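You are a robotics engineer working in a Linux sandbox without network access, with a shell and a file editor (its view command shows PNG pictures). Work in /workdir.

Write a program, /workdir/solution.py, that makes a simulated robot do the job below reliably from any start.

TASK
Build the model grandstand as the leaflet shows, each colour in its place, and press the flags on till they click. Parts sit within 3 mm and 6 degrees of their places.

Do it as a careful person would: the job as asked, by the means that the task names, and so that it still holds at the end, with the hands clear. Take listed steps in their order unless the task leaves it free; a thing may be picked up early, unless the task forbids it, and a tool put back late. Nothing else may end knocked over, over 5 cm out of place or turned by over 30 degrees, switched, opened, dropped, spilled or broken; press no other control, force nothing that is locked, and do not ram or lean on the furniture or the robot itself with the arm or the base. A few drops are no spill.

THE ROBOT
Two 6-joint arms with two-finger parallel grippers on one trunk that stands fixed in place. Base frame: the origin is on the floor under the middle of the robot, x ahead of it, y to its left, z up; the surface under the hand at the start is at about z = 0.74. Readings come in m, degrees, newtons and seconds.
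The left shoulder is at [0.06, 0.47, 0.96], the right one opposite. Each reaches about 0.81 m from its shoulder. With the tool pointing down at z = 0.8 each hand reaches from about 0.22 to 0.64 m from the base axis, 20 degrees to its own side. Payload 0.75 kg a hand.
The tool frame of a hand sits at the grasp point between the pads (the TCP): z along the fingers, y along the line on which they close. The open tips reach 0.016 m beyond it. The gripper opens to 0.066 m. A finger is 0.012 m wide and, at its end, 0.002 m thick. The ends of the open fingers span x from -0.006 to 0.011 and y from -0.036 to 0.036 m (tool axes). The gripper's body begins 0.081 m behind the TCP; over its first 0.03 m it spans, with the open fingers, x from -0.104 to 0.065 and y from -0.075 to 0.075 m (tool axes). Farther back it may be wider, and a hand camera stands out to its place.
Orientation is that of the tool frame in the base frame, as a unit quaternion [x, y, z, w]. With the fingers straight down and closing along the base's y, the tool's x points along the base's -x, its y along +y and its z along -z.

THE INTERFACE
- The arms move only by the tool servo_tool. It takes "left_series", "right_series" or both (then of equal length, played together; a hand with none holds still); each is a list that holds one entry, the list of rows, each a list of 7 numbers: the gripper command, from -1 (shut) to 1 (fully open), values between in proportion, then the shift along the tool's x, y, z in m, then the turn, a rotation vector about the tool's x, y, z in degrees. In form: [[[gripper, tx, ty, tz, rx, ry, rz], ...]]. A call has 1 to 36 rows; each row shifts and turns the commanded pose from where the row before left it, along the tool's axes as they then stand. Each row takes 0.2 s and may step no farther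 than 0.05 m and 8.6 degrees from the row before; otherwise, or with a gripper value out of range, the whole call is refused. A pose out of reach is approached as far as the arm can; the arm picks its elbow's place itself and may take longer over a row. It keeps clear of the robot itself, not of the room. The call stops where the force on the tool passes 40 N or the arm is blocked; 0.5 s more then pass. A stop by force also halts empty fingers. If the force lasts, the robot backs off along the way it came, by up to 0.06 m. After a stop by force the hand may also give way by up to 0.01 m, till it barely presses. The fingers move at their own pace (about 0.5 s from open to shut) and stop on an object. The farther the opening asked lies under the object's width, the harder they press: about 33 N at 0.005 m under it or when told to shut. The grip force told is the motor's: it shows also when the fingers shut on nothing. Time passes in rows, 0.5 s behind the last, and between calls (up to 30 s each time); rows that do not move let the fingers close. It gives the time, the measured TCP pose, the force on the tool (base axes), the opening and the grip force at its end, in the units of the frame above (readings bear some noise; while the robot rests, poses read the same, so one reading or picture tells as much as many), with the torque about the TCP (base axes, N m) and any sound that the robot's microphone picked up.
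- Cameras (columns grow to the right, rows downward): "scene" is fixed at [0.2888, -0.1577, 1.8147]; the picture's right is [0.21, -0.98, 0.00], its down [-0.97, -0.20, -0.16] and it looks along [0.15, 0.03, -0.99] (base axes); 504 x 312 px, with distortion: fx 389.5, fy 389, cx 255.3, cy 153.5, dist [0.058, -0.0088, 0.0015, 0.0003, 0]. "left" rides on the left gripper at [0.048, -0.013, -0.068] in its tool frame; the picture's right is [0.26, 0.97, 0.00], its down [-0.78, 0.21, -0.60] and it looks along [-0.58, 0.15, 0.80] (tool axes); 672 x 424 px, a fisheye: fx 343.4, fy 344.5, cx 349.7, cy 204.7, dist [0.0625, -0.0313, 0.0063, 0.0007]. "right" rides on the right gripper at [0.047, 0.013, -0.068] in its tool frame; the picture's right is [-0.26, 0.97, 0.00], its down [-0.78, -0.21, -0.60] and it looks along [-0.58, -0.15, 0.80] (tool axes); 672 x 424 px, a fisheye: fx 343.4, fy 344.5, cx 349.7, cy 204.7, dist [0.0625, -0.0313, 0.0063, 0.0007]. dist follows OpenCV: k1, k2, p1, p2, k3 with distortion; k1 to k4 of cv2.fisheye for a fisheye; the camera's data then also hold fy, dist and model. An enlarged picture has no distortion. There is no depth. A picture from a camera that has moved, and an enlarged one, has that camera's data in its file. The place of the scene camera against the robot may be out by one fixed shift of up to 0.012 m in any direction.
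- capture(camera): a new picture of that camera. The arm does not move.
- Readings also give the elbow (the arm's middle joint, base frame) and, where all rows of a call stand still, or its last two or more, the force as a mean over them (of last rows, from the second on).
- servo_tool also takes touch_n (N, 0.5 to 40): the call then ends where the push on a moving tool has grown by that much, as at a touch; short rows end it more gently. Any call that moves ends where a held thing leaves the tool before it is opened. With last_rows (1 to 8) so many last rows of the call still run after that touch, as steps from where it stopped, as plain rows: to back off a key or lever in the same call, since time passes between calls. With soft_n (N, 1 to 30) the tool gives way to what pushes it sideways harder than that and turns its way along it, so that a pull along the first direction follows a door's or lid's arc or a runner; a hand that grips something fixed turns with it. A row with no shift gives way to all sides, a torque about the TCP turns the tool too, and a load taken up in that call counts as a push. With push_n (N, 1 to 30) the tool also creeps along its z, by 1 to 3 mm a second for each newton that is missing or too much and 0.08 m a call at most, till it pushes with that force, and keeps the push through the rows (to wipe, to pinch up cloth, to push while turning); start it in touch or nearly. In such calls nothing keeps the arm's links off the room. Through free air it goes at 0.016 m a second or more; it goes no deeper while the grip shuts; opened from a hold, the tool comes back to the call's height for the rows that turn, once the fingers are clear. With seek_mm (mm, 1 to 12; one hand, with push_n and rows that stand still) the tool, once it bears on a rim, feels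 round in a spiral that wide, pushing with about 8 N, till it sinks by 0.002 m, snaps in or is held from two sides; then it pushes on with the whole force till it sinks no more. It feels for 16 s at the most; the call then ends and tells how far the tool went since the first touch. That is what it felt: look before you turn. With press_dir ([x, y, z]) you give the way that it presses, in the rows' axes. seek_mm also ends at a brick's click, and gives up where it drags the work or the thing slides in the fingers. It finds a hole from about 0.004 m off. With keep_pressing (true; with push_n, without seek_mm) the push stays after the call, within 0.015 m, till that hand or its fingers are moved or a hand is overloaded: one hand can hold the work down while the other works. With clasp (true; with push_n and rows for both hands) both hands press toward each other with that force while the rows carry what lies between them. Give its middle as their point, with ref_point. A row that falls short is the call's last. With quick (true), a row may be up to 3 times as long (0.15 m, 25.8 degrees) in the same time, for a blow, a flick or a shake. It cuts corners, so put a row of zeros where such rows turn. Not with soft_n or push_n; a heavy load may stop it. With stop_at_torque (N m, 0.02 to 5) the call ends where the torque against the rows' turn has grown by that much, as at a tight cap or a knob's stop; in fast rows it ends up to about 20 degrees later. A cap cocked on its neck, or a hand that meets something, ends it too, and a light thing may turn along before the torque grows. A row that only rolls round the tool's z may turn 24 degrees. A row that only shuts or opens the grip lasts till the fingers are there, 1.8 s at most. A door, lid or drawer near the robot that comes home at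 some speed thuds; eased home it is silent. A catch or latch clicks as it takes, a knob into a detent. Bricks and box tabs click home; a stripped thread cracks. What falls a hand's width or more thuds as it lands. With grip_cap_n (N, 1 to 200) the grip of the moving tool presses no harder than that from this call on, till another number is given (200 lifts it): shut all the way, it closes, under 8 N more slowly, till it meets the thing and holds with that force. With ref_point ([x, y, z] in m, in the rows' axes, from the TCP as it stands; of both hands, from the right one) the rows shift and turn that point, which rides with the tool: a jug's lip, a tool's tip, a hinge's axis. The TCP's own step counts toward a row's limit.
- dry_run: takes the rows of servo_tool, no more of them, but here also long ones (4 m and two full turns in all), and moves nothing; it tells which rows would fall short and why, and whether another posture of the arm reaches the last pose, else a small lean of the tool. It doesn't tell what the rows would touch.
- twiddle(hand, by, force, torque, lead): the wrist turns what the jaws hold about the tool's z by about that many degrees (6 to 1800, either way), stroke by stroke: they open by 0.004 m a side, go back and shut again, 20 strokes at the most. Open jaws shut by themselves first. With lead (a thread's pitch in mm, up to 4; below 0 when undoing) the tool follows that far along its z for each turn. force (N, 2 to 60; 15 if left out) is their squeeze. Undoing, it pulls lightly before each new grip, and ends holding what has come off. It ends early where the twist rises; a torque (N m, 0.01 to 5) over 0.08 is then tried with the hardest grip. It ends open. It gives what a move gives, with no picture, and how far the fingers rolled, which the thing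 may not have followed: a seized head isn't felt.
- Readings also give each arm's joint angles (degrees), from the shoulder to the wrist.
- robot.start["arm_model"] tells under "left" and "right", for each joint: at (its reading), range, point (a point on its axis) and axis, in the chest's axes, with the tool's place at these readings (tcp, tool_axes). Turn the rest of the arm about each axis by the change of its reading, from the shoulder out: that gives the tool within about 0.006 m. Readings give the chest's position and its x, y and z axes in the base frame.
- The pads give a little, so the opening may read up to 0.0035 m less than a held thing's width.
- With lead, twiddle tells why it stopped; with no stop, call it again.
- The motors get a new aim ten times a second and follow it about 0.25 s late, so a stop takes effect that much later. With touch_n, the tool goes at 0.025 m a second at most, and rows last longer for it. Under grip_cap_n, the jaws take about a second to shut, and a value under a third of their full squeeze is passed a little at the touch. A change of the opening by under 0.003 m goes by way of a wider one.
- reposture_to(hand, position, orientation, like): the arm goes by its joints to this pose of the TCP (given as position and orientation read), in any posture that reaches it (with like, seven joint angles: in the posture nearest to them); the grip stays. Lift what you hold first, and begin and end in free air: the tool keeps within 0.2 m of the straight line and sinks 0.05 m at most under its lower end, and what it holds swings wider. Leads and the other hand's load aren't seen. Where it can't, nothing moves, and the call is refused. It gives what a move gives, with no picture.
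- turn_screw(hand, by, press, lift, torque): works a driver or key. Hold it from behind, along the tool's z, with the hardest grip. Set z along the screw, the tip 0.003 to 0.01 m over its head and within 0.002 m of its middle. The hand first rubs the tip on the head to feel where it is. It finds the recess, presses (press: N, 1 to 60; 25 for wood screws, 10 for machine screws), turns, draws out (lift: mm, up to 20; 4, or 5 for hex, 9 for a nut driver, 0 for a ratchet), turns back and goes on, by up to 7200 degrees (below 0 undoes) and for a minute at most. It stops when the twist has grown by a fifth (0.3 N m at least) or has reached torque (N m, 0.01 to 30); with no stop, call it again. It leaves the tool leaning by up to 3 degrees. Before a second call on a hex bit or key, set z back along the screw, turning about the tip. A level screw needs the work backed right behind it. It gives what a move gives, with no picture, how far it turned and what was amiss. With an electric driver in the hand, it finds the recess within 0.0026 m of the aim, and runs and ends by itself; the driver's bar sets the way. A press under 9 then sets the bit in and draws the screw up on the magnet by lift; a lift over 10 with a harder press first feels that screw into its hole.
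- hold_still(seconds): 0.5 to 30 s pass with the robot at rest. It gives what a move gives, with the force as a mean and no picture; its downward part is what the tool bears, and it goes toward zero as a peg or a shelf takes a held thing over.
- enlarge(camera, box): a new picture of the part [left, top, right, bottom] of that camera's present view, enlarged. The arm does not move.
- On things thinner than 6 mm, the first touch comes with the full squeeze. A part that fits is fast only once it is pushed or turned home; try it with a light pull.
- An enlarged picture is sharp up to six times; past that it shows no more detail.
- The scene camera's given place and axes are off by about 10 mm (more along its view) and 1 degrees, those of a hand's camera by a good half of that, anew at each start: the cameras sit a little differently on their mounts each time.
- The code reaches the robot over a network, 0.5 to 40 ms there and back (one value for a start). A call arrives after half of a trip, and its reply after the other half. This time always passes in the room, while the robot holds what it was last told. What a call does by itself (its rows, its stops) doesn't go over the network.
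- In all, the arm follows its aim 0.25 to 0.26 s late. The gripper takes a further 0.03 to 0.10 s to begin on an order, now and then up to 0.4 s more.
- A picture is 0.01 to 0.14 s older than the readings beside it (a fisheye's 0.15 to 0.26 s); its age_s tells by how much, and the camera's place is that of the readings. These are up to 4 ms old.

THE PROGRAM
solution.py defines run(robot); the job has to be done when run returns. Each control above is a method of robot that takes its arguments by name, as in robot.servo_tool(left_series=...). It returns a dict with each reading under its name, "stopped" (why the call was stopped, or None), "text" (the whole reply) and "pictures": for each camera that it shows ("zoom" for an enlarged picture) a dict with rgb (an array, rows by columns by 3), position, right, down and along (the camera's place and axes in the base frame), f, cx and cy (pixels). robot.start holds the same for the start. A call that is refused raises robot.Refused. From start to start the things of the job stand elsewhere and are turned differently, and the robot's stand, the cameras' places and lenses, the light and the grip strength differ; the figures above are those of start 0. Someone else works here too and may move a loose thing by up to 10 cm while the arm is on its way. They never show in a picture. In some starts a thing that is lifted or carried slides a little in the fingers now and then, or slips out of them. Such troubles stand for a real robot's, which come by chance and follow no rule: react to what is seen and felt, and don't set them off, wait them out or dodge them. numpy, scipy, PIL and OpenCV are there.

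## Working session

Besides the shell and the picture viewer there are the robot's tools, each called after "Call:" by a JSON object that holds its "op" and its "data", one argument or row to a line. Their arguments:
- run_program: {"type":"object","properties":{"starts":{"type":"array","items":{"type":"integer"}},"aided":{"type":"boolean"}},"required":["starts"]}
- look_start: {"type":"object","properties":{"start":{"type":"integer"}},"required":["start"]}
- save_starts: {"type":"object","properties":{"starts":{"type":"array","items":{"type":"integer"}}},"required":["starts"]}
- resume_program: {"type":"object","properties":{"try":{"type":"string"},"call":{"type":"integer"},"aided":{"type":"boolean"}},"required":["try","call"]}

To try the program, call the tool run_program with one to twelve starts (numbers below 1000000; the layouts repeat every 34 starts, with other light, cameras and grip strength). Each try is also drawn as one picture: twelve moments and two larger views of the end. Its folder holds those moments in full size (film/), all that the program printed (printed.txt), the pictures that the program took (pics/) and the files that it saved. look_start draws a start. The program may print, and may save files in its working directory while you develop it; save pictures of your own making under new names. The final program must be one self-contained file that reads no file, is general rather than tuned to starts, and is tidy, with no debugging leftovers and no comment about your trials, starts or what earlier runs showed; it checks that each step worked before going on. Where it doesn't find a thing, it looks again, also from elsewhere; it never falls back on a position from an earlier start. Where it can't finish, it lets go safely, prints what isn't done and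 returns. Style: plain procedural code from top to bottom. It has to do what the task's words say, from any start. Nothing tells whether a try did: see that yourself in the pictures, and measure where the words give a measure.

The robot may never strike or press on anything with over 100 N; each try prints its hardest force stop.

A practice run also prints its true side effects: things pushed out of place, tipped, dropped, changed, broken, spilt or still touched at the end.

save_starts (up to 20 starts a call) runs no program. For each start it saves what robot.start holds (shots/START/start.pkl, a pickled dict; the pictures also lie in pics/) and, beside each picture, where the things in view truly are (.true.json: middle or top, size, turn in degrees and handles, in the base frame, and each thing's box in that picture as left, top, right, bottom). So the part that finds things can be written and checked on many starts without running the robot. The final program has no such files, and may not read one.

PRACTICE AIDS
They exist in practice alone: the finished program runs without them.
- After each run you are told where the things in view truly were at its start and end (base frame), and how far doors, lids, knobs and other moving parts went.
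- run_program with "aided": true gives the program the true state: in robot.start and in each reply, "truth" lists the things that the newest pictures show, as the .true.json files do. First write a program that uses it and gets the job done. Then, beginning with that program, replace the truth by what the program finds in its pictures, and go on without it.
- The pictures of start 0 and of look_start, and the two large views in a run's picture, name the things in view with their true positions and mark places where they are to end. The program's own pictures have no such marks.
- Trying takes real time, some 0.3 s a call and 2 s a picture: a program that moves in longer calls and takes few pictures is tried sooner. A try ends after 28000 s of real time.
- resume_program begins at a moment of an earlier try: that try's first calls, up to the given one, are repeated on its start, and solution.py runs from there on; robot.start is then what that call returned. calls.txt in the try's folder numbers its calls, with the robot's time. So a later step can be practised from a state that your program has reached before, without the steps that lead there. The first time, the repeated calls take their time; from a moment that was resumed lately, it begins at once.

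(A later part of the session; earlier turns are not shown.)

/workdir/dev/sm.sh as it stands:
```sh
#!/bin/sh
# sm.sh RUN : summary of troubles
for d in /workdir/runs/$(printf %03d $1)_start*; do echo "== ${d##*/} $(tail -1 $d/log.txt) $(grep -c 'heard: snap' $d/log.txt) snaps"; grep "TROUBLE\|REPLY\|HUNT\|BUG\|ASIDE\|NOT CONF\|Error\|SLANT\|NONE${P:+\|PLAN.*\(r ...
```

Call:
{"op": "run_program", "data": {
  "starts": [167,138,139,140,141,143,144,145,146,147,151,152]
}}

```text
start 167: the program ran to its end; ended at 1241 s after 703 calls; force stops 0; side effects: none; picture: runs/037_start167/film.png
truly, at the start (base frame, m): stepped frame middle [0.595, -0.205, 0.78], turned -90.0 degrees; stepped frame middle [0.595, -0.257, 0.78], turned -90.0 degrees; stepped frame middle [0.595, -0.309, 0.78], turned -90.0 degrees; seat row middle [0.421, 0.186, 0.755], turned -91.0 degrees; spectator figure middle [0.377, -0.545, 0.754], turned -124.0 degrees; seat row middle [0.362, 0.255, 0.755], turned -90.0 degrees; spectator figure middle [0.62, 0.023, 0.76], turned -150.0 degrees; seat row middle [0.475, 0.343, 0.755], turned 93.0 degrees; spectator figure middle [0.337, -0.036, 0.76], turned 49.0 degrees; wall panel middle [0.5, -0.315, 0.796], turned -90.0 degrees; advert board middle [0.438, -0.38, 0.762], turned -90.0 degrees; advert board middle [0.438, -0.245, 0.762], turned -90.0 degrees; roof post middle [0.565, -0.37, 0.806], turned -90.0 degrees; roof post middle [0.565, -0.422, 0.806], turned -90.0 degrees; roof post middle [0.62, -0.37, 0.806], turned -90.0 degrees; roof post middle [0.62, -0.422, 0.806], turned -90.0 degrees
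truly, at the end (base frame, m): stepped frame middle [0.52, 0.056, 0.786], turned -90.0 degrees; stepped frame middle [0.52, -0.024, 0.786], turned -90.0 degrees; stepped frame middle [0.521, -0.104, 0.786], turned -90.0 degrees; seat row middle [0.495, -0.023, 0.789], turned -90.0 degrees; spectator figure middle [0.492, -0.063, 0.803], turned -89.0 degrees; seat row middle [0.521, -0.024, 0.806], turned -90.0 degrees; spectator figure middle [0.685, 0.019, 0.747], turned 30.0 degrees; seat row middle [0.547, -0.024, 0.823], turned -90.0 degrees; spectator figure middle [0.544, -0.044, 0.837], turned -90.0 degrees; wall panel middle [0.575, -0.024, 0.802], turned -90.0 degrees; advert board middle [0.467, 0.027, 0.768], turned -90.0 degrees; advert board middle [0.467, -0.076, 0.768], turned -90.0 degrees; roof post middle [0.573, 0.089, 0.812], turned 0.0 degrees; roof post middle [0.573, -0.137, 0.812], turned -90.0 degrees; roof post middle [0.467, 0.089, 0.812], turned -90.0 degrees; roof post middle [0.467, -0.137, 0.812], turned -90.0 degrees
the fingers missed the green figure
the blue row is no longer where it was
no hand can bring the green figure to its place
not done: the green figure is not in its place
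not done: the roof is not in its place
not done: the left flag is not in its place
not done: the right flag is not in its place

start 138: the program ran to its end; ended at 1327 s after 828 calls; force stops 0; side effects: none; picture: runs/037_start138/film.png
truly, at the start (base frame, m): stepped frame middle [0.545, -0.205, 0.78], turned -90.0 degrees; stepped frame middle [0.545, -0.257, 0.78], turned -90.0 degrees; stepped frame middle [0.545, -0.309, 0.78], turned -90.0 degrees; seat row middle [0.366, 0.255, 0.755], turned -90.0 degrees; spectator figure middle [0.379, -0.115, 0.76], turned 93.0 degrees; seat row middle [0.3, 0.153, 0.755], turned 105.0 degrees; spectator figure middle [0.377, -0.001, 0.76], turned -168.0 degrees; seat row middle [0.42, 0.255, 0.755], turned -90.0 degrees; spectator figure middle [0.654, -0.26, 0.754], turned -15.0 degrees; wall panel middle [0.45, -0.315, 0.796], turned -90.0 degrees; advert board middle [0.388, -0.38, 0.762], turned -90.0 degrees; advert board middle [0.388, -0.245, 0.762], turned -90.0 degrees; roof post middle [0.515, -0.37, 0.806], turned -90.0 degrees; roof post middle [0.515, -0.422, 0.806], turned -90.0 degrees; roof post middle [0.57, -0.37, 0.806], turned -90.0 degrees; roof post middle [0.57, -0.422, 0.806], turned -90.0 degrees
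truly, at the end (base frame, m): stepped frame middle [0.471, 0.055, 0.786], turned -90.0 degrees; stepped frame middle [0.471, -0.025, 0.786], turned -90.0 degrees; stepped frame middle [0.47, -0.105, 0.786], turned -90.0 degrees; seat row middle [0.445, -0.025, 0.789], turned -90.0 degrees; spectator figure middle [0.442, -0.064, 0.803], turned -90.0 degrees; seat row middle [0.47, -0.026, 0.806], turned -90.0 degrees; seat row middle [0.497, -0.025, 0.823], turned -90.0 degrees; wall panel middle [0.523, -0.026, 0.802], turned -90.0 degrees; advert board middle [0.418, 0.026, 0.768], turned -90.0 degrees; advert board middle [0.417, -0.076, 0.768], turned -90.0 degrees; roof post middle [0.523, -0.138, 0.812], turned 0.0 degrees; roof post middle [0.418, 0.088, 0.812], turned 91.0 degrees; roof post middle [0.417, -0.138, 0.812], turned 180.0 degrees; grandstand roof middle [0.471, -0.025, 0.877], turned -90.0 degrees; chequered flag middle [0.471, -0.116, 0.895], turned -91.0 degrees; chequered flag middle [0.471, 0.046, 0.895], turned -90.0 degrees

start 139: the program ran to its end; ended at 1180 s after 707 calls; force stops 0; side effects: none; picture: runs/037_start139/film.png
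truly, at the start (base frame, m): stepped frame middle [0.545, -0.255, 0.78], turned -90.0 degrees; stepped frame middle [0.545, -0.307, 0.78], turned -90.0 degrees; stepped frame middle [0.545, -0.359, 0.78], turned -90.0 degrees; seat row middle [0.35, 0.23, 0.755], turned 85.0 degrees; spectator figure middle [0.476, -0.562, 0.754], turned 177.0 degrees; seat row middle [0.268, 0.252, 0.753], turned 89.0 degrees; spectator figure middle [0.352, -0.225, 0.76], turned 158.0 degrees; seat row middle [0.42, 0.205, 0.755], turned -90.0 degrees; spectator figure middle [0.284, -0.407, 0.76], turned -29.0 degrees; wall panel middle [0.45, -0.365, 0.796], turned -90.0 degrees; advert board middle [0.388, -0.43, 0.762], turned -90.0 degrees; advert board middle [0.388, -0.295, 0.762], turned -90.0 degrees; roof post middle [0.515, -0.42, 0.806], turned -90.0 degrees; roof post middle [0.515, -0.472, 0.806], turned -90.0 degrees; roof post middle [0.57, -0.42, 0.806], turned -90.0 degrees; roof post middle [0.57, -0.472, 0.806], turned -90.0 degrees
truly, at the end (base frame, m): stepped frame middle [0.471, 0.005, 0.786], turned -90.0 degrees; stepped frame middle [0.471, -0.075, 0.786], turned -90.0 degrees; stepped frame middle [0.471, -0.155, 0.786], turned -90.0 degrees; seat row middle [0.445, -0.075, 0.789], turned -90.0 degrees; spectator figure middle [0.443, -0.114, 0.803], turned -90.0 degrees; seat row middle [0.471, -0.075, 0.806], turned -90.0 degrees; spectator figure middle [0.468, -0.035, 0.82], turned -90.0 degrees; seat row middle [0.497, -0.075, 0.823], turned -90.0 degrees; spectator figure middle [0.494, -0.094, 0.837], turned -90.0 degrees; wall panel middle [0.526, -0.075, 0.802], turned -90.0 degrees; advert board middle [0.418, -0.023, 0.768], turned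 -90.0 degrees; advert board middle [0.418, -0.125, 0.768], turned -90.0 degrees; roof post middle [0.524, 0.038, 0.812], turned 90.0 degrees; roof post middle [0.523, -0.188, 0.812], turned 0.0 degrees; roof post middle [0.418, 0.039, 0.812], turned 90.0 degrees; roof post middle [0.417, -0.187, 0.812], turned 180.0 degrees

start 140: the program ran to its end; ended at 1453 s after 868 calls; force stops 0; side effects: none; picture: runs/037_start140/film.png
truly, at the start (base frame, m): stepped frame middle [0.545, -0.305, 0.78], turned -90.0 degrees; stepped frame middle [0.545, -0.357, 0.78], turned -90.0 degrees; stepped frame middle [0.545, -0.409, 0.78], turned -90.0 degrees; seat row middle [0.365, 0.215, 0.755], turned -83.0 degrees; spectator figure middle [0.254, -0.472, 0.749], turned 98.0 degrees; seat row middle [0.273, 0.094, 0.755], turned 84.0 degrees; spectator figure middle [0.474, -0.625, 0.754], turned 170.0 degrees; seat row middle [0.424, 0.121, 0.755], turned 88.0 degrees; spectator figure middle [0.302, -0.079, 0.76], turned 43.0 degrees; wall panel middle [0.45, -0.415, 0.796], turned -90.0 degrees; advert board middle [0.388, -0.48, 0.762], turned -90.0 degrees; advert board middle [0.388, -0.345, 0.762], turned -90.0 degrees; roof post middle [0.515, -0.47, 0.806], turned -90.0 degrees; roof post middle [0.515, -0.522, 0.806], turned -90.0 degrees; roof post middle [0.57, -0.47, 0.806], turned -90.0 degrees; roof post middle [0.57, -0.522, 0.806], turned -90.0 degrees
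truly, at the end (base frame, m): stepped frame middle [0.471, -0.044, 0.786], turned -90.0 degrees; stepped frame middle [0.471, -0.124, 0.786], turned -90.0 degrees; stepped frame middle [0.47, -0.205, 0.786], turned -90.0 degrees; seat row middle [0.445, -0.124, 0.789], turned -90.0 degrees; spectator figure middle [0.442, -0.165, 0.803], turned -90.0 degrees; seat row middle [0.471, -0.124, 0.806], turned -90.0 degrees; spectator figure middle [0.469, -0.084, 0.82], turned -91.0 degrees; seat row middle [0.496, -0.125, 0.823], turned -90.0 degrees; spectator figure middle [0.494, -0.144, 0.837], turned -90.0 degrees; wall panel middle [0.522, -0.125, 0.802], turned -90.0 degrees; advert board middle [0.418, -0.073, 0.768], turned -90.0 degrees; advert board middle [0.418, -0.175, 0.768], turned -90.0 degrees; roof post middle [0.524, -0.012, 0.812], turned 90.0 degrees; roof post middle [0.523, -0.238, 0.812], turned 0.0 degrees; roof post middle [0.418, -0.011, 0.812], turned 91.0 degrees; roof post middle [0.417, -0.238, 0.812], turned 180.0 degrees
the roof doesn't go in

start 141: the program ran to its end; ended at 1339 s after 789 calls; force stops 0; side effects: none; picture: runs/037_start141/film.png
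truly, at the start (base frame, m): stepped frame middle [0.545, -0.255, 0.78], turned -90.0 degrees; stepped frame middle [0.545, -0.307, 0.78], turned -90.0 degrees; stepped frame middle [0.545, -0.359, 0.78], turned -90.0 degrees; seat row middle [0.367, 0.11, 0.755], turned 93.0 degrees; spectator figure middle [0.414, -0.313, 0.76], turned 53.0 degrees; seat row middle [0.312, 0.205, 0.755], turned -90.0 degrees; spectator figure middle [0.285, -0.009, 0.76], turned 140.0 degrees; seat row middle [0.42, 0.205, 0.755], turned -90.0 degrees; spectator figure middle [0.284, -0.092, 0.76], turned 26.0 degrees; wall panel middle [0.45, -0.365, 0.796], turned -90.0 degrees; advert board middle [0.388, -0.43, 0.762], turned -90.0 degrees; advert board middle [0.388, -0.295, 0.762], turned -90.0 degrees; roof post middle [0.515, -0.42, 0.806], turned -90.0 degrees; roof post middle [0.515, -0.472, 0.806], turned -90.0 degrees; roof post middle [0.57, -0.42, 0.806], turned -90.0 degrees; roof post middle [0.57, -0.472, 0.806], turned -90.0 degrees
truly, at the end (base frame, m): stepped frame middle [0.47, 0.005, 0.786], turned -90.0 degrees; stepped frame middle [0.47, -0.075, 0.786], turned -90.0 degrees; stepped frame middle [0.47, -0.155, 0.786], turned -90.0 degrees; seat row middle [0.445, -0.075, 0.789], turned -90.0 degrees; spectator figure middle [0.442, -0.115, 0.803], turned -89.0 degrees; seat row middle [0.47, -0.075, 0.806], turned -90.0 degrees; spectator figure middle [0.467, -0.036, 0.82], turned -90.0 degrees; seat row middle [0.496, -0.075, 0.823], turned -90.0 degrees; spectator figure middle [0.493, -0.095, 0.837], turned -90.0 degrees; wall panel middle [0.523, -0.075, 0.802], turned -90.0 degrees; advert board middle [0.417, -0.024, 0.768], turned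 -90.0 degrees; advert board middle [0.417, -0.126, 0.768], turned -90.0 degrees; roof post middle [0.523, 0.038, 0.812], turned 90.0 degrees; roof post middle [0.523, -0.188, 0.812], turned 0.0 degrees; roof post middle [0.417, 0.038, 0.812], turned 90.0 degrees; roof post middle [0.417, -0.188, 0.812], turned -180.0 degrees
the roof is no longer where it was

start 143: the program ran to its end; ended at 1394 s after 864 calls; force stops 0; side effects: none; picture: runs/037_start143/film.png
truly, at the start (base frame, m): stepped frame middle [0.545, -0.205, 0.78], turned -90.0 degrees; stepped frame middle [0.545, -0.257, 0.78], turned -90.0 degrees; stepped frame middle [0.545, -0.309, 0.78], turned -90.0 degrees; seat row middle [0.366, 0.255, 0.755], turned -90.0 degrees; spectator figure middle [0.543, -0.359, 0.76], turned -3.0 degrees; seat row middle [0.301, 0.296, 0.755], turned -85.0 degrees; spectator figure middle [0.281, -0.056, 0.76], turned 43.0 degrees; seat row middle [0.42, 0.255, 0.755], turned -90.0 degrees; spectator figure middle [0.265, -0.257, 0.757], turned -82.0 degrees; wall panel middle [0.45, -0.315, 0.796], turned -90.0 degrees; advert board middle [0.388, -0.38, 0.762], turned -90.0 degrees; advert board middle [0.388, -0.245, 0.762], turned -90.0 degrees; roof post middle [0.515, -0.37, 0.806], turned -90.0 degrees; roof post middle [0.515, -0.422, 0.806], turned -90.0 degrees; roof post middle [0.57, -0.37, 0.806], turned -90.0 degrees; roof post middle [0.57, -0.422, 0.806], turned -90.0 degrees
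truly, at the end (base frame, m): stepped frame middle [0.47, 0.056, 0.786], turned -90.0 degrees; stepped frame middle [0.47, -0.024, 0.786], turned -90.0 degrees; stepped frame middle [0.47, -0.104, 0.786], turned -90.0 degrees; seat row middle [0.445, -0.024, 0.789], turned -90.0 degrees; spectator figure middle [0.442, -0.063, 0.803], turned -90.0 degrees; seat row middle [0.471, -0.024, 0.806], turned -90.0 degrees; spectator figure middle [0.468, 0.016, 0.82], turned -89.0 degrees; seat row middle [0.496, -0.024, 0.823], turned -90.0 degrees; spectator figure middle [0.493, -0.044, 0.837], turned -90.0 degrees; wall panel middle [0.523, -0.025, 0.802], turned -90.0 degrees; advert board middle [0.417, 0.027, 0.768], turned -90.0 degrees; advert board middle [0.417, -0.075, 0.768], turned -90.0 degrees; roof post middle [0.523, 0.089, 0.812], turned -90.0 degrees; roof post middle [0.523, -0.137, 0.812], turned 0.0 degrees; roof post middle [0.417, 0.088, 0.812], turned 90.0 degrees; roof post middle [0.418, -0.137, 0.812], turned -180.0 degrees

start 144: the program ran to its end; ended at 2677 s after 1351 calls; force stops 0; side effects: none; picture: runs/037_start144/film.png
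truly, at the start (base frame, m): stepped frame middle [0.545, -0.205, 0.78], turned -90.0 degrees; stepped frame middle [0.545, -0.257, 0.78], turned -90.0 degrees; stepped frame middle [0.545, -0.309, 0.78], turned -90.0 degrees; seat row middle [0.366, 0.255, 0.755], turned -90.0 degrees; spectator figure middle [0.287, -0.467, 0.754], turned -6.0 degrees; seat row middle [0.284, 0.142, 0.755], turned -76.0 degrees; spectator figure middle [0.343, -0.336, 0.76], turned -118.0 degrees; seat row middle [0.42, 0.255, 0.755], turned -90.0 degrees; spectator figure middle [0.439, -0.497, 0.754], turned 10.0 degrees; wall panel middle [0.45, -0.315, 0.796], turned -90.0 degrees; advert board middle [0.388, -0.38, 0.762], turned -90.0 degrees; advert board middle [0.388, -0.245, 0.762], turned -90.0 degrees; roof post middle [0.515, -0.37, 0.806], turned -90.0 degrees; roof post middle [0.515, -0.422, 0.806], turned -90.0 degrees; roof post middle [0.57, -0.37, 0.806], turned -90.0 degrees; roof post middle [0.57, -0.422, 0.806], turned -90.0 degrees
truly, at the end (base frame, m): stepped frame middle [0.469, 0.057, 0.786], turned -90.0 degrees; stepped frame middle [0.469, -0.103, 0.786], turned -90.0 degrees; seat row middle [0.444, -0.023, 0.789], turned -90.0 degrees; seat row middle [0.469, -0.023, 0.806], turned -90.0 degrees; spectator figure middle [0.466, 0.018, 0.82], turned -90.0 degrees; seat row middle [0.496, -0.023, 0.823], turned -90.0 degrees; wall panel middle [0.519, -0.023, 0.802], turned -90.0 degrees; advert board middle [0.415, 0.028, 0.768], turned -90.0 degrees; advert board middle [0.416, -0.074, 0.768], turned -90.0 degrees; roof post middle [0.522, 0.09, 0.812], turned -180.0 degrees; roof post middle [0.522, -0.136, 0.812], turned 0.0 degrees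; roof post middle [0.415, 0.09, 0.812], turned 90.0 degrees; roof post middle [0.416, -0.136, 0.812], turned -180.0 degrees; grandstand roof middle [0.469, -0.024, 0.877], turned -90.0 degrees; chequered flag middle [0.469, 0.047, 0.895], turned -90.0 degrees; chequered flag middle [0.469, -0.115, 0.895], turned -90.0 degrees
the middle frame is not to be seen
the middle frame is no longer where it was
 pic = world["robot"].capture(camera=arm["name"])["pictures"][arm["name"]]
          ~~~~~~~~~~~~~~~~~~~~~~^^^^^^^^^^^^^^^^^^^^
  File "solution.py", line 2606, in call
    raise Cap()
<run_path>.Cap

start 145: the program ran to its end; ended at 1304 s after 759 calls; force stops 0; side effects: none; picture: runs/037_start145/film.png
truly, at the start (base frame, m): stepped frame middle [0.545, -0.255, 0.78], turned -90.0 degrees; stepped frame middle [0.545, -0.307, 0.78], turned -90.0 degrees; stepped frame middle [0.545, -0.359, 0.78], turned -90.0 degrees; seat row middle [0.366, 0.205, 0.755], turned -90.0 degrees; spectator figure middle [0.461, -0.562, 0.754], turned -64.0 degrees; seat row middle [0.3, 0.108, 0.755], turned 92.0 degrees; spectator figure middle [0.289, -0.497, 0.76], turned -10.0 degrees; seat row middle [0.42, 0.205, 0.755], turned -90.0 degrees; spectator figure middle [0.326, -0.425, 0.76], turned 13.0 degrees; wall panel middle [0.45, -0.365, 0.796], turned -90.0 degrees; advert board middle [0.388, -0.43, 0.762], turned -90.0 degrees; advert board middle [0.388, -0.295, 0.762], turned -90.0 degrees; roof post middle [0.515, -0.42, 0.806], turned -90.0 degrees; roof post middle [0.515, -0.472, 0.806], turned -90.0 degrees; roof post middle [0.57, -0.42, 0.806], turned -90.0 degrees; roof post middle [0.57, -0.472, 0.806], turned -90.0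 degrees
truly, at the end (base frame, m): stepped frame middle [0.471, 0.005, 0.786], turned -90.0 degrees; stepped frame middle [0.471, -0.075, 0.786], turned -90.0 degrees; stepped frame middle [0.471, -0.155, 0.786], turned -90.0 degrees; seat row middle [0.445, -0.075, 0.789], turned -90.0 degrees; spectator figure middle [0.443, -0.115, 0.803], turned -90.0 degrees; seat row middle [0.471, -0.075, 0.806], turned -90.0 degrees; spectator figure middle [0.468, -0.035, 0.82], turned -90.0 degrees; seat row middle [0.497, -0.075, 0.823], turned -90.0 degrees; spectator figure middle [0.495, -0.095, 0.837], turned -90.0 degrees; wall panel middle [0.524, -0.075, 0.802], turned -90.0 degrees; advert board middle [0.418, -0.023, 0.768], turned -90.0 degrees; advert board middle [0.418, -0.126, 0.768], turned -90.0 degrees; roof post middle [0.418, 0.038, 0.812], turned 90.0 degrees; roof post middle [0.418, -0.188, 0.812], turned 0.0 degrees; grandstand roof middle [0.471, -0.075, 0.877], turned 90.0 degrees; chequered flag middle [0.471, -0.166, 0.895], turned -90.0 degrees

start 146: the program ran to its end; ended at 1369 s after 837 calls; force stops 0; side effects: none; picture: runs/037_start146/film.png
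truly, at the start (base frame, m): stepped frame middle [0.545, -0.205, 0.78], turned -90.0 degrees; stepped frame middle [0.545, -0.257, 0.78], turned -90.0 degrees; stepped frame middle [0.545, -0.309, 0.78], turned -90.0 degrees; seat row middle [0.366, 0.255, 0.755], turned -90.0 degrees; spectator figure middle [0.31, -0.48, 0.749], turned 162.0 degrees; seat row middle [0.303, 0.172, 0.755], turned 79.0 degrees; spectator figure middle [0.483, -0.514, 0.754], turned 64.0 degrees; seat row middle [0.42, 0.255, 0.755], turned -90.0 degrees; spectator figure middle [0.295, -0.067, 0.76], turned -180.0 degrees; wall panel middle [0.45, -0.315, 0.796], turned -90.0 degrees; advert board middle [0.388, -0.38, 0.762], turned -90.0 degrees; advert board middle [0.388, -0.245, 0.762], turned -90.0 degrees; roof post middle [0.515, -0.37, 0.806], turned -90.0 degrees; roof post middle [0.515, -0.422, 0.806], turned -90.0 degrees; roof post middle [0.57, -0.37, 0.806], turned -90.0 degrees; roof post middle [0.57, -0.422, 0.806], turned -90.0 degrees
truly, at the end (base frame, m): stepped frame middle [0.469, 0.056, 0.786], turned -90.0 degrees; stepped frame middle [0.47, -0.024, 0.786], turned -90.0 degrees; stepped frame middle [0.47, -0.104, 0.786], turned -90.0 degrees; seat row middle [0.444, -0.024, 0.789], turned -90.0 degrees; spectator figure middle [0.442, -0.063, 0.803], turned -91.0 degrees; seat row middle [0.469, -0.024, 0.806], turned -90.0 degrees; spectator figure middle [0.466, 0.016, 0.82], turned -89.0 degrees; seat row middle [0.496, -0.024, 0.823], turned -90.0 degrees; spectator figure middle [0.493, -0.044, 0.837], turned -90.0 degrees; wall panel middle [0.523, -0.024, 0.802], turned -90.0 degrees; advert board middle [0.416, 0.027, 0.768], turned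 -89.0 degrees; advert board middle [0.417, -0.076, 0.768], turned -89.0 degrees; roof post middle [0.522, 0.089, 0.812], turned -179.0 degrees; roof post middle [0.523, -0.137, 0.812], turned 0.0 degrees; roof post middle [0.416, 0.088, 0.812], turned -89.0 degrees; roof post middle [0.418, -0.137, 0.812], turned -90.0 degrees

start 147: the program ran to its end; ended at 1328 s after 790 calls; force stops 0; side effects: none; picture: runs/037_start147/film.png
truly, at the start (base frame, m): stepped frame middle [0.545, -0.255, 0.78], turned -90.0 degrees; stepped frame middle [0.545, -0.307, 0.78], turned -90.0 degrees; stepped frame middle [0.545, -0.359, 0.78], turned -90.0 degrees; seat row middle [0.354, 0.274, 0.755], turned -89.0 degrees; spectator figure middle [0.634, -0.417, 0.747], turned 92.0 degrees; seat row middle [0.312, 0.205, 0.755], turned -90.0 degrees; spectator figure middle [0.345, -0.493, 0.76], turned -102.0 degrees; seat row middle [0.42, 0.205, 0.755], turned -90.0 degrees; spectator figure middle [0.287, 0.011, 0.76], turned 18.0 degrees; wall panel middle [0.45, -0.365, 0.796], turned -90.0 degrees; advert board middle [0.388, -0.43, 0.762], turned -90.0 degrees; advert board middle [0.388, -0.295, 0.762], turned -90.0 degrees; roof post middle [0.515, -0.42, 0.806], turned -90.0 degrees; roof post middle [0.515, -0.472, 0.806], turned -90.0 degrees; roof post middle [0.57, -0.42, 0.806], turned -90.0 degrees; roof post middle [0.57, -0.472, 0.806], turned -90.0 degrees
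truly, at the end (base frame, m): stepped frame middle [0.471, 0.005, 0.786], turned -90.0 degrees; stepped frame middle [0.471, -0.075, 0.786], turned -90.0 degrees; stepped frame middle [0.47, -0.155, 0.786], turned -90.0 degrees; seat row middle [0.445, -0.075, 0.789], turned -90.0 degrees; spectator figure middle [0.442, -0.115, 0.803], turned -91.0 degrees; seat row middle [0.47, -0.075, 0.806], turned -90.0 degrees; spectator figure middle [0.467, -0.035, 0.82], turned -90.0 degrees; seat row middle [0.497, -0.075, 0.823], turned -90.0 degrees; spectator figure middle [0.494, -0.096, 0.837], turned -90.0 degrees; wall panel middle [0.523, -0.075, 0.802], turned -90.0 degrees; advert board middle [0.417, -0.024, 0.768], turned -90.0 degrees; advert board middle [0.417, -0.126, 0.768], turned -90.0 degrees; roof post middle [0.524, 0.038, 0.812], turned 90.0 degrees; roof post middle [0.523, -0.188, 0.812], turned 0.0 degrees; roof post middle [0.418, 0.038, 0.812], turned -90.0 degrees; roof post middle [0.417, -0.188, 0.812], turned 0.0 degrees
the blue row is no longer where it was

start 151: the program ran to its end; ended at 1363 s after 813 calls; force stops 0; side effects: none; picture: runs/037_start151/film.png
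truly, at the start (base frame, m): stepped frame middle [0.545, -0.205, 0.78], turned -90.0 degrees; stepped frame middle [0.545, -0.257, 0.78], turned -90.0 degrees; stepped frame middle [0.545, -0.309, 0.78], turned -90.0 degrees; seat row middle [0.366, 0.255, 0.755], turned -90.0 degrees; spectator figure middle [0.287, -0.512, 0.754], turned -164.0 degrees; seat row middle [0.293, 0.085, 0.755], turned -90.0 degrees; spectator figure middle [0.256, -0.087, 0.754], turned 51.0 degrees; seat row middle [0.438, 0.237, 0.755], turned 89.0 degrees; wall panel middle [0.45, -0.315, 0.796], turned -90.0 degrees; advert board middle [0.388, -0.38, 0.762], turned -90.0 degrees; advert board middle [0.388, -0.245, 0.762], turned -90.0 degrees; roof post middle [0.515, -0.37, 0.806], turned -90.0 degrees; roof post middle [0.515, -0.422, 0.806], turned -90.0 degrees; roof post middle [0.57, -0.37, 0.806], turned -90.0 degrees; roof post middle [0.57, -0.422, 0.806], turned -90.0 degrees; grandstand roof middle [0.603, 0.283, 0.759], turned -172.0 degrees
truly, at the end (base frame, m): stepped frame middle [0.471, 0.055, 0.786], turned -90.0 degrees; stepped frame middle [0.471, -0.025, 0.786], turned -90.0 degrees; stepped frame middle [0.471, -0.105, 0.786], turned -90.0 degrees; seat row middle [0.445, -0.025, 0.789], turned -90.0 degrees; spectator figure middle [0.443, -0.065, 0.803], turned -90.0 degrees; seat row middle [0.471, -0.025, 0.806], turned -90.0 degrees; spectator figure middle [0.468, 0.014, 0.82], turned -90.0 degrees; seat row middle [0.497, -0.025, 0.823], turned -90.0 degrees; spectator figure middle [0.494, -0.045, 0.837], turned -90.0 degrees; wall panel middle [0.526, -0.025, 0.802], turned -90.0 degrees; advert board middle [0.417, 0.026, 0.768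], turned -90.0 degrees; advert board middle [0.418, -0.076, 0.768], turned -90.0 degrees; roof post middle [0.523, 0.088, 0.812], turned -180.0 degrees; roof post middle [0.524, -0.138, 0.812], turned 0.0 degrees; roof post middle [0.417, 0.088, 0.812], turned 90.0 degrees; roof post middle [0.418, -0.138, 0.812], turned -90.0 degrees
no hand can bring the orange figure to its place

start 152: the program ran to its end; ended at 1427 s after 887 calls; force stops 0; side effects: none; picture: runs/037_start152/film.png
truly, at the start (base frame, m): stepped frame middle [0.545, -0.205, 0.78], turned -90.0 degrees; stepped frame middle [0.545, -0.257, 0.78], turned -90.0 degrees; stepped frame middle [0.545, -0.309, 0.78], turned -90.0 degrees; seat row middle [0.331, 0.04, 0.755], turned -87.0 degrees; spectator figure middle [0.634, -0.246, 0.754], turned -153.0 degrees; seat row middle [0.312, 0.3, 0.755], turned -76.0 degrees; spectator figure middle [0.489, -0.543, 0.754], turned -164.0 degrees; seat row middle [0.42, 0.255, 0.755], turned -90.0 degrees; spectator figure middle [0.286, -0.316, 0.76], turned -111.0 degrees; wall panel middle [0.45, -0.315, 0.796], turned -90.0 degrees; advert board middle [0.388, -0.38, 0.762], turned -90.0 degrees; advert board middle [0.388, -0.245, 0.762], turned -90.0 degrees; roof post middle [0.515, -0.37, 0.806], turned -90.0 degrees; roof post middle [0.515, -0.422, 0.806], turned -90.0 degrees; roof post middle [0.57, -0.37, 0.806], turned -90.0 degrees; roof post middle [0.57, -0.422, 0.806], turned -90.0 degrees
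truly, at the end (base frame, m): stepped frame middle [0.471, 0.055, 0.786], turned -90.0 degrees; stepped frame middle [0.471, -0.025, 0.786], turned -90.0 degrees; stepped frame middle [0.47, -0.105, 0.786], turned -90.0 degrees; seat row middle [0.445, -0.025, 0.789], turned -90.0 degrees; spectator figure middle [0.442, -0.065, 0.803], turned -90.0 degrees; seat row middle [0.471, -0.025, 0.806], turned -90.0 degrees; spectator figure middle [0.468, 0.015, 0.82], turned -90.0 degrees; seat row middle [0.497, -0.025, 0.823], turned -90.0 degrees; spectator figure middle [0.494, -0.044, 0.837], turned -91.0 degrees; wall panel middle [0.523, -0.025, 0.802], turned -90.0 degrees; advert board middle [0.417, 0.026, 0.768], turned -90.0 degrees; advert board middle [0.417, -0.075, 0.768], turned -90.0 degrees; roof post middle [0.524, 0.088, 0.812], turned 90.0 degrees; roof post middle [0.523, -0.138, 0.812], turned 0.0 degrees; roof post middle [0.418, 0.088, 0.812], turned 90.0 degrees; roof post middle [0.417, -0.137, 0.812], turned 180.0 degrees
```

```bash
cd /workdir; N=14 W=170 dev/sm.sh 037
```

```text
== 031_start107  794 1385.1 cpu 206 mem 727 2 snaps
 435 702.6 TROUBLE the fingers don't get to the green board
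 642 1081.8 TROUBLE the roof is no longer where it was
 650 1096.4 HUNT roof True [22.16 323.99 -18.35 0.03 0.17 -177.32]
 684 1148.3 PLAN left flag right 13.1 pad [2. -0.01 6.5] w 15.6 tilt 9 az -98 hand [341. -4. 911. 0. -38. -61.] SLANT
== 031_start113  804 1369.5 cpu 243 mem 417 2 snaps
 249 387.9 PLAN yellow figure NONE
 249 387.9 PLAN yellow figure right 15.2 pad [0.2 -2.53 18.78] w 11.4 tilt 17 az 76 park [497. -89. 823. -0. -0. 0.] SLANT
 249 387.9 PLAN yellow figure right 15.2 pad [0.2 -2.53 18.78] w 11.4 tilt 17 az 76 park [497. -89. 823. -0. -0. 0.] SLANT
 249 387.9 PLAN yellow figure right 28.4 pad [1.03 -3. 16.36] w 15.6 tilt 1 az -86 rest [301. -116. 754. -30. 110. -110.] SLANT
 249 387.9 PLAN yellow figure NONE
 272 465.5 PLAN yellow figure right 28.4 pad [1.03 -3. 16.36] w 15.6 tilt 1 az -86 rest [302. -116. 754. -30. 110. -110.] SLANT
 284 490.4 PLAN yellow figure right 18.6 pad [0.44 -3.57 20.58] w 15.6 tilt 1 az -97 rest [301. -116. 754. -30. 110. -110.] SLANT
 522 867.9 TROUBLE the right arm has no free way
 730 1236.5 TROUBLE the fingers don't get to the left flag
```

```bash
cd /workdir && N=14 W=170 dev/sm.sh 37
```

```text
== 037_start138  828 1326.8 cpu 169 mem 357 2 snaps
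== 037_start139  707 1179.9 cpu 155 mem 358 2 snaps
 172 279.9 PLAN white row left 19.9 pad [-0.07 -13.7 10.36] w 29.4 tilt 14 az 102 rest [312. -77. 746. -0. -0. -30.] SLANT
 183 306.1 PLAN white row left 5.8 pad [0.12 -14.43 7.55] w 29.4 tilt 13 az 103 rest [312. -23. 746. -0. -0. 0.] SLANT
== 037_start140  868 1453.2 cpu 193 mem 356 2 snaps
 192 306.6 PLAN white row left 12.4 pad [0.98 -14.4 8.71] w 25.8 tilt 4 az 15 rest [306. 31. 746. 0. 0. -30.] SLANT
 203 332.9 PLAN white row left 5.5 pad [-0.03 -14.96 9.16] w 25.8 tilt 5 az 8 rest [306. 31. 746. 0. 0. -30.] SLANT
 766 1272.4 TROUBLE the roof doesn't go in
== 037_start141  789 1338.6 cpu 201 mem 726 2 snaps
 631 1036.4 TROUBLE the roof is no longer where it was
 639 1050.7 HUNT roof True [3.99 307.81 -18.29 -0.03 -0.1 0.96]
 670 1096.7 PLAN left flag right 13.1 pad [2. -0.01 6.5] w 15.6 tilt 9 az -99 hand [341. -4. 911. 0. -38. -61.] SLANT
== 037_start143  864 1394.0 cpu 176 mem 357 2 snaps
== 037_start144 1351 2676.7 cpu 792 mem 1147 2 snaps
 836 1360.5 NOT CONFIRMED middle frame
 850 1413.2 HUNT middle frame False 
 910 1536.3 HUNT middle frame False 
 934 1608.8 TROUBLE the middle frame is not to be seen
1052 1915.2 HUNT middle frame True [-180.89 -467.87 -14.84 65.12 71.63 65.11]
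1055 1934.5 TROUBLE the middle frame is no longer where it was
1150 2160.6 TROUBLE the middle frame is not to be seen
== 037_start145  759 1304.0 cpu 178 mem 357 2 snaps
== 037_start146  837 1368.5 cpu 165 mem 357 2 snaps
== 037_start147  790 1328.1 cpu 217 mem 416 2 snaps
 205 338.9 TROUBLE the blue row is no longer where it was
 213 351.8 HUNT blue row True [-146.08 278.28 -18.27 0.03 0.53 -0.76]
 247 398.9 PLAN yellow figure NONE
 247 398.9 PLAN yellow figure right 14.9 pad [0.2 -2.53 18.78] w 11.4 tilt 18 az 78 park [497. -90. 823. 0. -0. 0.] SLANT
 247 398.9 PLAN yellow figure right 14.9 pad [0.2 -2.53 18.78] w 11.4 tilt 18 az 78 park [497. -90. 823. 0. -0. 0.] SLANT
 247 398.9 PLAN yellow figure right 27.6 pad [1.03 -3. 16.36] w 15.6 tilt 1 az -144 rest [302. -117. 754. -30. 110. -110.] SLANT
 247 398.9 PLAN yellow figure NONE
 267 471.4 PLAN yellow figure right 27.6 pad [1.03 -3. 16.36] w 15.6 tilt 1 az -144 rest [302. -117. 754. -30. 110. -110.] SLANT
 285 502.9 PLAN yellow figure right 18.8 pad [0.48 -1.95 18.01] w 15.6 tilt 0 az -171 rest [302. -117. 754. -30. 110. -110.] SLANT
== 037_start151  813 1363.1 cpu 206 mem 420 2 snaps
 342 537.3 PLAN orange figure NONE
 342 537.3 PLAN orange figure NONE
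 342 537.3 PLAN wall NONE
 342 537.3 TROUBLE no hand can bring the orange figure to its place
 351 570.9 HUNT orange figure True [7.99 -320.32 -17.32 5.38 -1.45 168.16]
 351 570.9 PLAN wall NONE
 351 570.9 TROUBLE no hand can bring the orange figure to its place
 644 1063.1 HUNT orange figure True [8.95 -321.02 -17.5 0.52 -0. 169.39]
== 037_start152  887 1426.9 cpu 179 mem 357 2 snaps
== 037_start167  703 1241.2 cpu 204 mem 421 0 snaps
 65 123.8 TROUBLE the fingers missed the green figure
 76 146.1 HUNT green figure True [150.4 45.48 -16.42 65.78 72.8 72.65]
 276 465.3 TROUBLE the blue row is no longer where it was
 284 478.5 HUNT blue row True [-44.57 368.58 -18.48 2.44 0. -177.27]
 353 595.0 PLAN green figure NONE
 353 595.0 PLAN green figure NONE
 353 595.0 TROUBLE no hand can bring the green figure to its place
 364 640.6 HUNT green figure True [150.75 45.3 -16.91 66.39 72.45 73.]
 364 640.6 TROUBLE no hand can bring the green figure to its place
 695 1192.1 HUNT green figure True [150.85 45.54 -16.29 65.94 72.5 72.78]
 702 1220.5 HUNT green figure True [150.81 45.33 -16.38 66.12 72.5 73.07]
```

```bash
cd /workdir && awk '$1>=40 && $1<=80' runs/037_start167/log.txt | grep -v "kit score\|base plate score" | cut -c1-200; awk '$1>=350 && $1<=366' runs/037_start167/log.txt | grep -v "kit score\|base plate score" | cut -c1-200
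```

```text
  40   74.7   fit 40 L blue row score 0.59 n 500 strain 0.0 d [-0.01 -0.   -0.08 -0.    0.05  0.  ] sd [0.11 0.09 0.48 0.43 0.45 0.06]
  40   74.7 pin 40 blue row True [-46. 366.  -8.] [ -44.27  368.71  -18.26   18.91    0.97 -176.28]
  41   82.2    drive r 9 free miss [-0.53 -1.99  0.42] 0.47 F [11.7  5.9  3.1] w 66.0
  41   82.2    fingers r 66.0 -> 66.0
  43   82.2   fit 43 R yellow figure score 0.65 n 303 strain 0.0 d [ 0.05 -0.07 -0.15  0.02  0.05 -0.06] sd [0.51 0.59 1.23 0.32 0.39 0.52]
  43   82.2 pin 43 yellow figure True [-140. -524.  -10.] [-139.6  -520.9   -24.17    0.72    0.44  -33.62]
  44   87.0    drive r 7 free miss [ 1.64 -0.45 -2.68] 0.35 F [-9.2 -4.7 -2.2] w 66.0
  44   87.0    fingers r 66.0 -> 66.0
  46   87.0 pin 46 right flag False [ 242. -216.  -19.] 
  47   91.9    drive l 11 free miss [-1.51 -0.63  1.38] 0.35 F [-13.8   8.5  -5.5] w 66.0
  47   91.9    fingers l 66.0 -> 66.0
  49   91.9 pin 49 right flag False [-135.  426.   -4.] 
  50   97.2    drive r 15 free miss [-1.78  0.81  0.21] 0.41 F [ -3.4 -13.6  -1.6] w 66.0
  50   97.2    fingers r 66.0 -> 66.0
  52   97.2   fit 52 R right flag score 0.77 n 291 strain 0.1 d [-0.43 -0.51  0.25  0.03 -0.1  -0.02] sd [1.11 1.23 0.64 0.23 0.3  0.36]
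  52   97.2 pin 52 right flag True [ 251. -241.  -19.] [ 251.55 -228.77  -23.24    0.07   -0.32  -70.87]
  52   97.2 STEP green figure
  52   97.2 PLAN green figure left 11.4 pad [-0.97 -0.26 16.6 ] w 16.4 tilt 45 az -45 rest [ 357.   27.  746.   -0.   -0. -120.] 
  53  107.9    drive r 17 free miss [1.6  0.19 0.37] 0.47 F [5.7 2.5 4. ] w 66.0
  54  108.8    fingers l 32.4 -> 32.0
  55  114.0    drive l 21 free miss [0.24 0.45 2.96] 0.23 F [ 2.6 -0.4  3.8] w 32.0
  56  114.0   fit 56 L green figure score 0.69 n 299 strain 9.7 d [-0.83  0.62  0.88  0.48  0.03  0.05] sd [0.32 0.14 0.22 0.28 0.27 0.45]
  57  114.0   fit 57 L green figure score 0.55 n 299 strain 4.0 d [-0.14  0.06  0.21  0.06 -0.03  0.02] sd [0.25 0.1  0.18 0.22 0.26 0.36]
  57  114.0   fit 57 L green figure score 0.67 n 299 strain 0.1 d [-0.54 -0.03  0.52 -0.    0.54 -0.1 ] sd [0.31 0.12 0.23 0.28 0.59 0.5 ]
  58  116.0    drive l 2 free miss [-0.1  -0.41 -0.04] 0.14 F [-11.8   7.7   4.4] w 32.0
  59  118.0    drive l 5 free miss [0.62 1.03 0.02] 0.11 F [-14.9  12.1   4.9] w 32.0
  60  118.0   fit 60 L green figure score 0.66 n 297 strain 1.1 d [-0.01 -0.17  0.31  0.08 -0.2  -0.01] sd [0.25 0.1  0.1  0.23 0.47 0.41]
  61  119.4    drive l 1 free miss [1.35 0.69 1.61] 0.27 F [-9.8  6.2  5.1] w 32.0
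  62  120.5    drive l 1 free miss [ 0.09 -1.58  1.32] 0.57 F [ 3.9 -2.9 -1.1] w 32.0
  63  121.7    drive l 1 free miss [-0.73  0.46 -0.48] 0.47 F [ 0.   0.6 -0.7] w 32.0
  64  122.9    drive l 1 free miss [-0.53  0.31 -0.56] 0.28 F [ 2.6 -1.8 -0.7] w 32.0
  65  123.8    fingers l 0.0 -> 0.0
  65  123.8 TROUBLE the fingers missed the green figure
  66  125.0    drive l 1 CONTACT miss [-0.1   0.22 -0.8 ] 0.23 F [10.4 -7.9 -2.8] w 0.0
  67  126.4    fingers l 24.4 -> 24.0
  68  128.4    drive l 5 free miss [-2.    0.96 -4.99] 0.53 F [ 16.4 -12.1  -7.1] w 24.0
  69  134.4    drive l 25 free miss [0.87 0.19 2.35] 0.56 F [ 7.6 -3.3  1.5] w 24.0
  69  134.4 hunting green figure [618.96  25.61 760.15]
  70  139.5    drive l 20 free miss [ 0.56  0.66 -1.17] 0.55 F [-16.2   8.5  -0.5] w 24.0
  71  141.4    fingers l 66.0 -> 66.0
  74  146.1    drive l 16 free miss [-1.31 -0.48 -3.36] 0.51 F [  8.2 -13.2  -1.8] w 66.0
  74  146.1    fingers l 66.0 -> 66.0
  76  146.1 HUNT green figure True [150.4   45.48 -16.42  65.78  72.8   72.65]
  76  146.1 STEP left frame
  76  146.1 PLAN left frame right 7.9 pad [26.   0.  40.5] w 6.0 tilt 29 az 0 park [519. -23. 752.  -0.   0.   0.] 
  77  163.5    drive l 19 free miss [ 0.24 -1.56  1.32] 0.41 F [ 6.7 -3.4  2.7] w 66.0
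  78  164.4    fingers r 26.0 -> 26.0
  79  169.2    drive r 19 free miss [ 1.74 -0.21  1.87] 0.42 F [-6.7 -4.3  1.8] w 26.0
  80  169.2   fit 80 R left frame score 0.65 n 237 strain 0.7 d [-0.03 -0.19 -0.2  -0.09 -0.32  0.09] sd [0.37 0.17 0.24 0.18 0.32 0.16]
 350  593.0    fingers r 35.0 -> 34.8
 351  595.0    drive r 5 free miss [ 0.08  0.04 -0.46] 0.11 F [10.5 11.3 -4.3] w 34.8
 353  595.0   fit 352 R red row score 0.80 n 302 strain 1.1 d [ 0.41  0.01  0.03  0.05 -0.24  0.06] sd [0.06 0.05 0.18 0.19 0.19 0.05]
 353  595.0   fit 353 L red row score 0.83 n 346 strain 1.4 d [ 0.11 -0.23  0.13 -0.05  0.   -0.  ] sd [0.28 0.06 0.12 0.06 0.11 0.13]
 353  595.0   fit 353 L red row score 0.83 n 347 strain 0.0 d [ 0.26 -0.27  0.04 -0.09  0.07  0.  ] sd [0.77 0.09 0.3  0.16 0.26 0.39]
 353  595.0   fit 353 L red row score 0.78 n 345 strain 19.3 d [ 0.26  1.02  0.01 -0.04 -0.17  0.04] sd [0.66 0.08 0.26 0.15 0.22 0.36]
 353  595.0   fit 353 L red row score 0.83 n 347 strain 0.0 d [ 0.25 -0.27  0.05 -0.09  0.07  0.01] sd [0.82 0.09 0.32 0.17 0.26 0.42]
 353  595.0   fit 353 L red row score 0.78 n 345 strain 19.1 d [ 0.39  1.04 -0.07 -0.14 -0.15 -0.15] sd [0.71 0.08 0.28 0.16 0.22 0.39]
 353  595.0   fit 352 R yellow figure score 0.77 n 179 strain 2.4 d [ 0.16  0.3   1.51 -0.19 -0.51  0.43] sd [0.09 0.09 0.4  0.29 0.27 0.5 ]
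 353  595.0   fit 353 L yellow figure score 0.67 n 299 strain 2.1 d [ 0.01  0.14 -0.37 -0.12 -0.04  0.07] sd [0.21 0.08 0.09 0.22 0.3  0.38]
 353  595.0    off yellow figure [ 0.37  0.37  0.17 -0.04 -1.38  0.56]
 353  595.0 STEP green figure
 353  595.0 PLAN green figure NONE
 353  595.0 PLAN green figure NONE
 353  595.0 TROUBLE no hand can bring the green figure to its place
 353  595.0 STEP green figure
 354  610.4    drive l 25 free miss [-0.55 -1.45  2.47] 0.55 F [ 6.8 -2.2  2.1] w 65.8
 355  617.4    drive r 30 free miss [-0.53 -0.41  1.12] 1.38 F [6.  3.  2.5] w 34.8
 355  617.4 hunting green figure [683.55  20.94 747.55]
 356  622.7    drive l 21 free miss [ 2.66  2.8  -2.06] 0.45 F [-11.4   6.7   1.6] w 65.8
 356  622.7    fingers l 66.0 -> 65.8
 359  628.4    drive l 20 free miss [-0.98  0.92  1.2 ] 0.22 F [-13.3  16.8  -1.7] w 65.8
 359  628.4    fingers l 66.0 -> 65.8
 362  640.6    drive l 34 free miss [-1.33  2.71 -9.16] 0.80 F [-3.   0.5  1.3] w 65.8
 362  640.6    fingers l 66.0 -> 65.8
 364  640.6 HUNT green figure True [150.75  45.3  -16.91  66.39  72.45  73.  ]
 364  640.6 PLAN green figure NONE
 364  640.6 PLAN green figure NONE
 364  640.6 TROUBLE no hand can bring the green figure to its place
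 364  640.6 STEP orange figure
 364  640.6 PLAN orange figure right 2.1 pad [-1.5  0.  16.6] w 15.0 tilt 44 az 138 build  
 365  663.0    drive l 26 free miss [1.34 0.04 2.14] 0.18 F [ 6.9 -2.3  3.1] w 65.8
 365  663.0    fingers r 35.0 -> 34.8
 366  669.0    drive r 25 free miss [ 0.81 -1.77  1.27] 0.46 F [-7.2 -6.7  4.3] w 34.8
```

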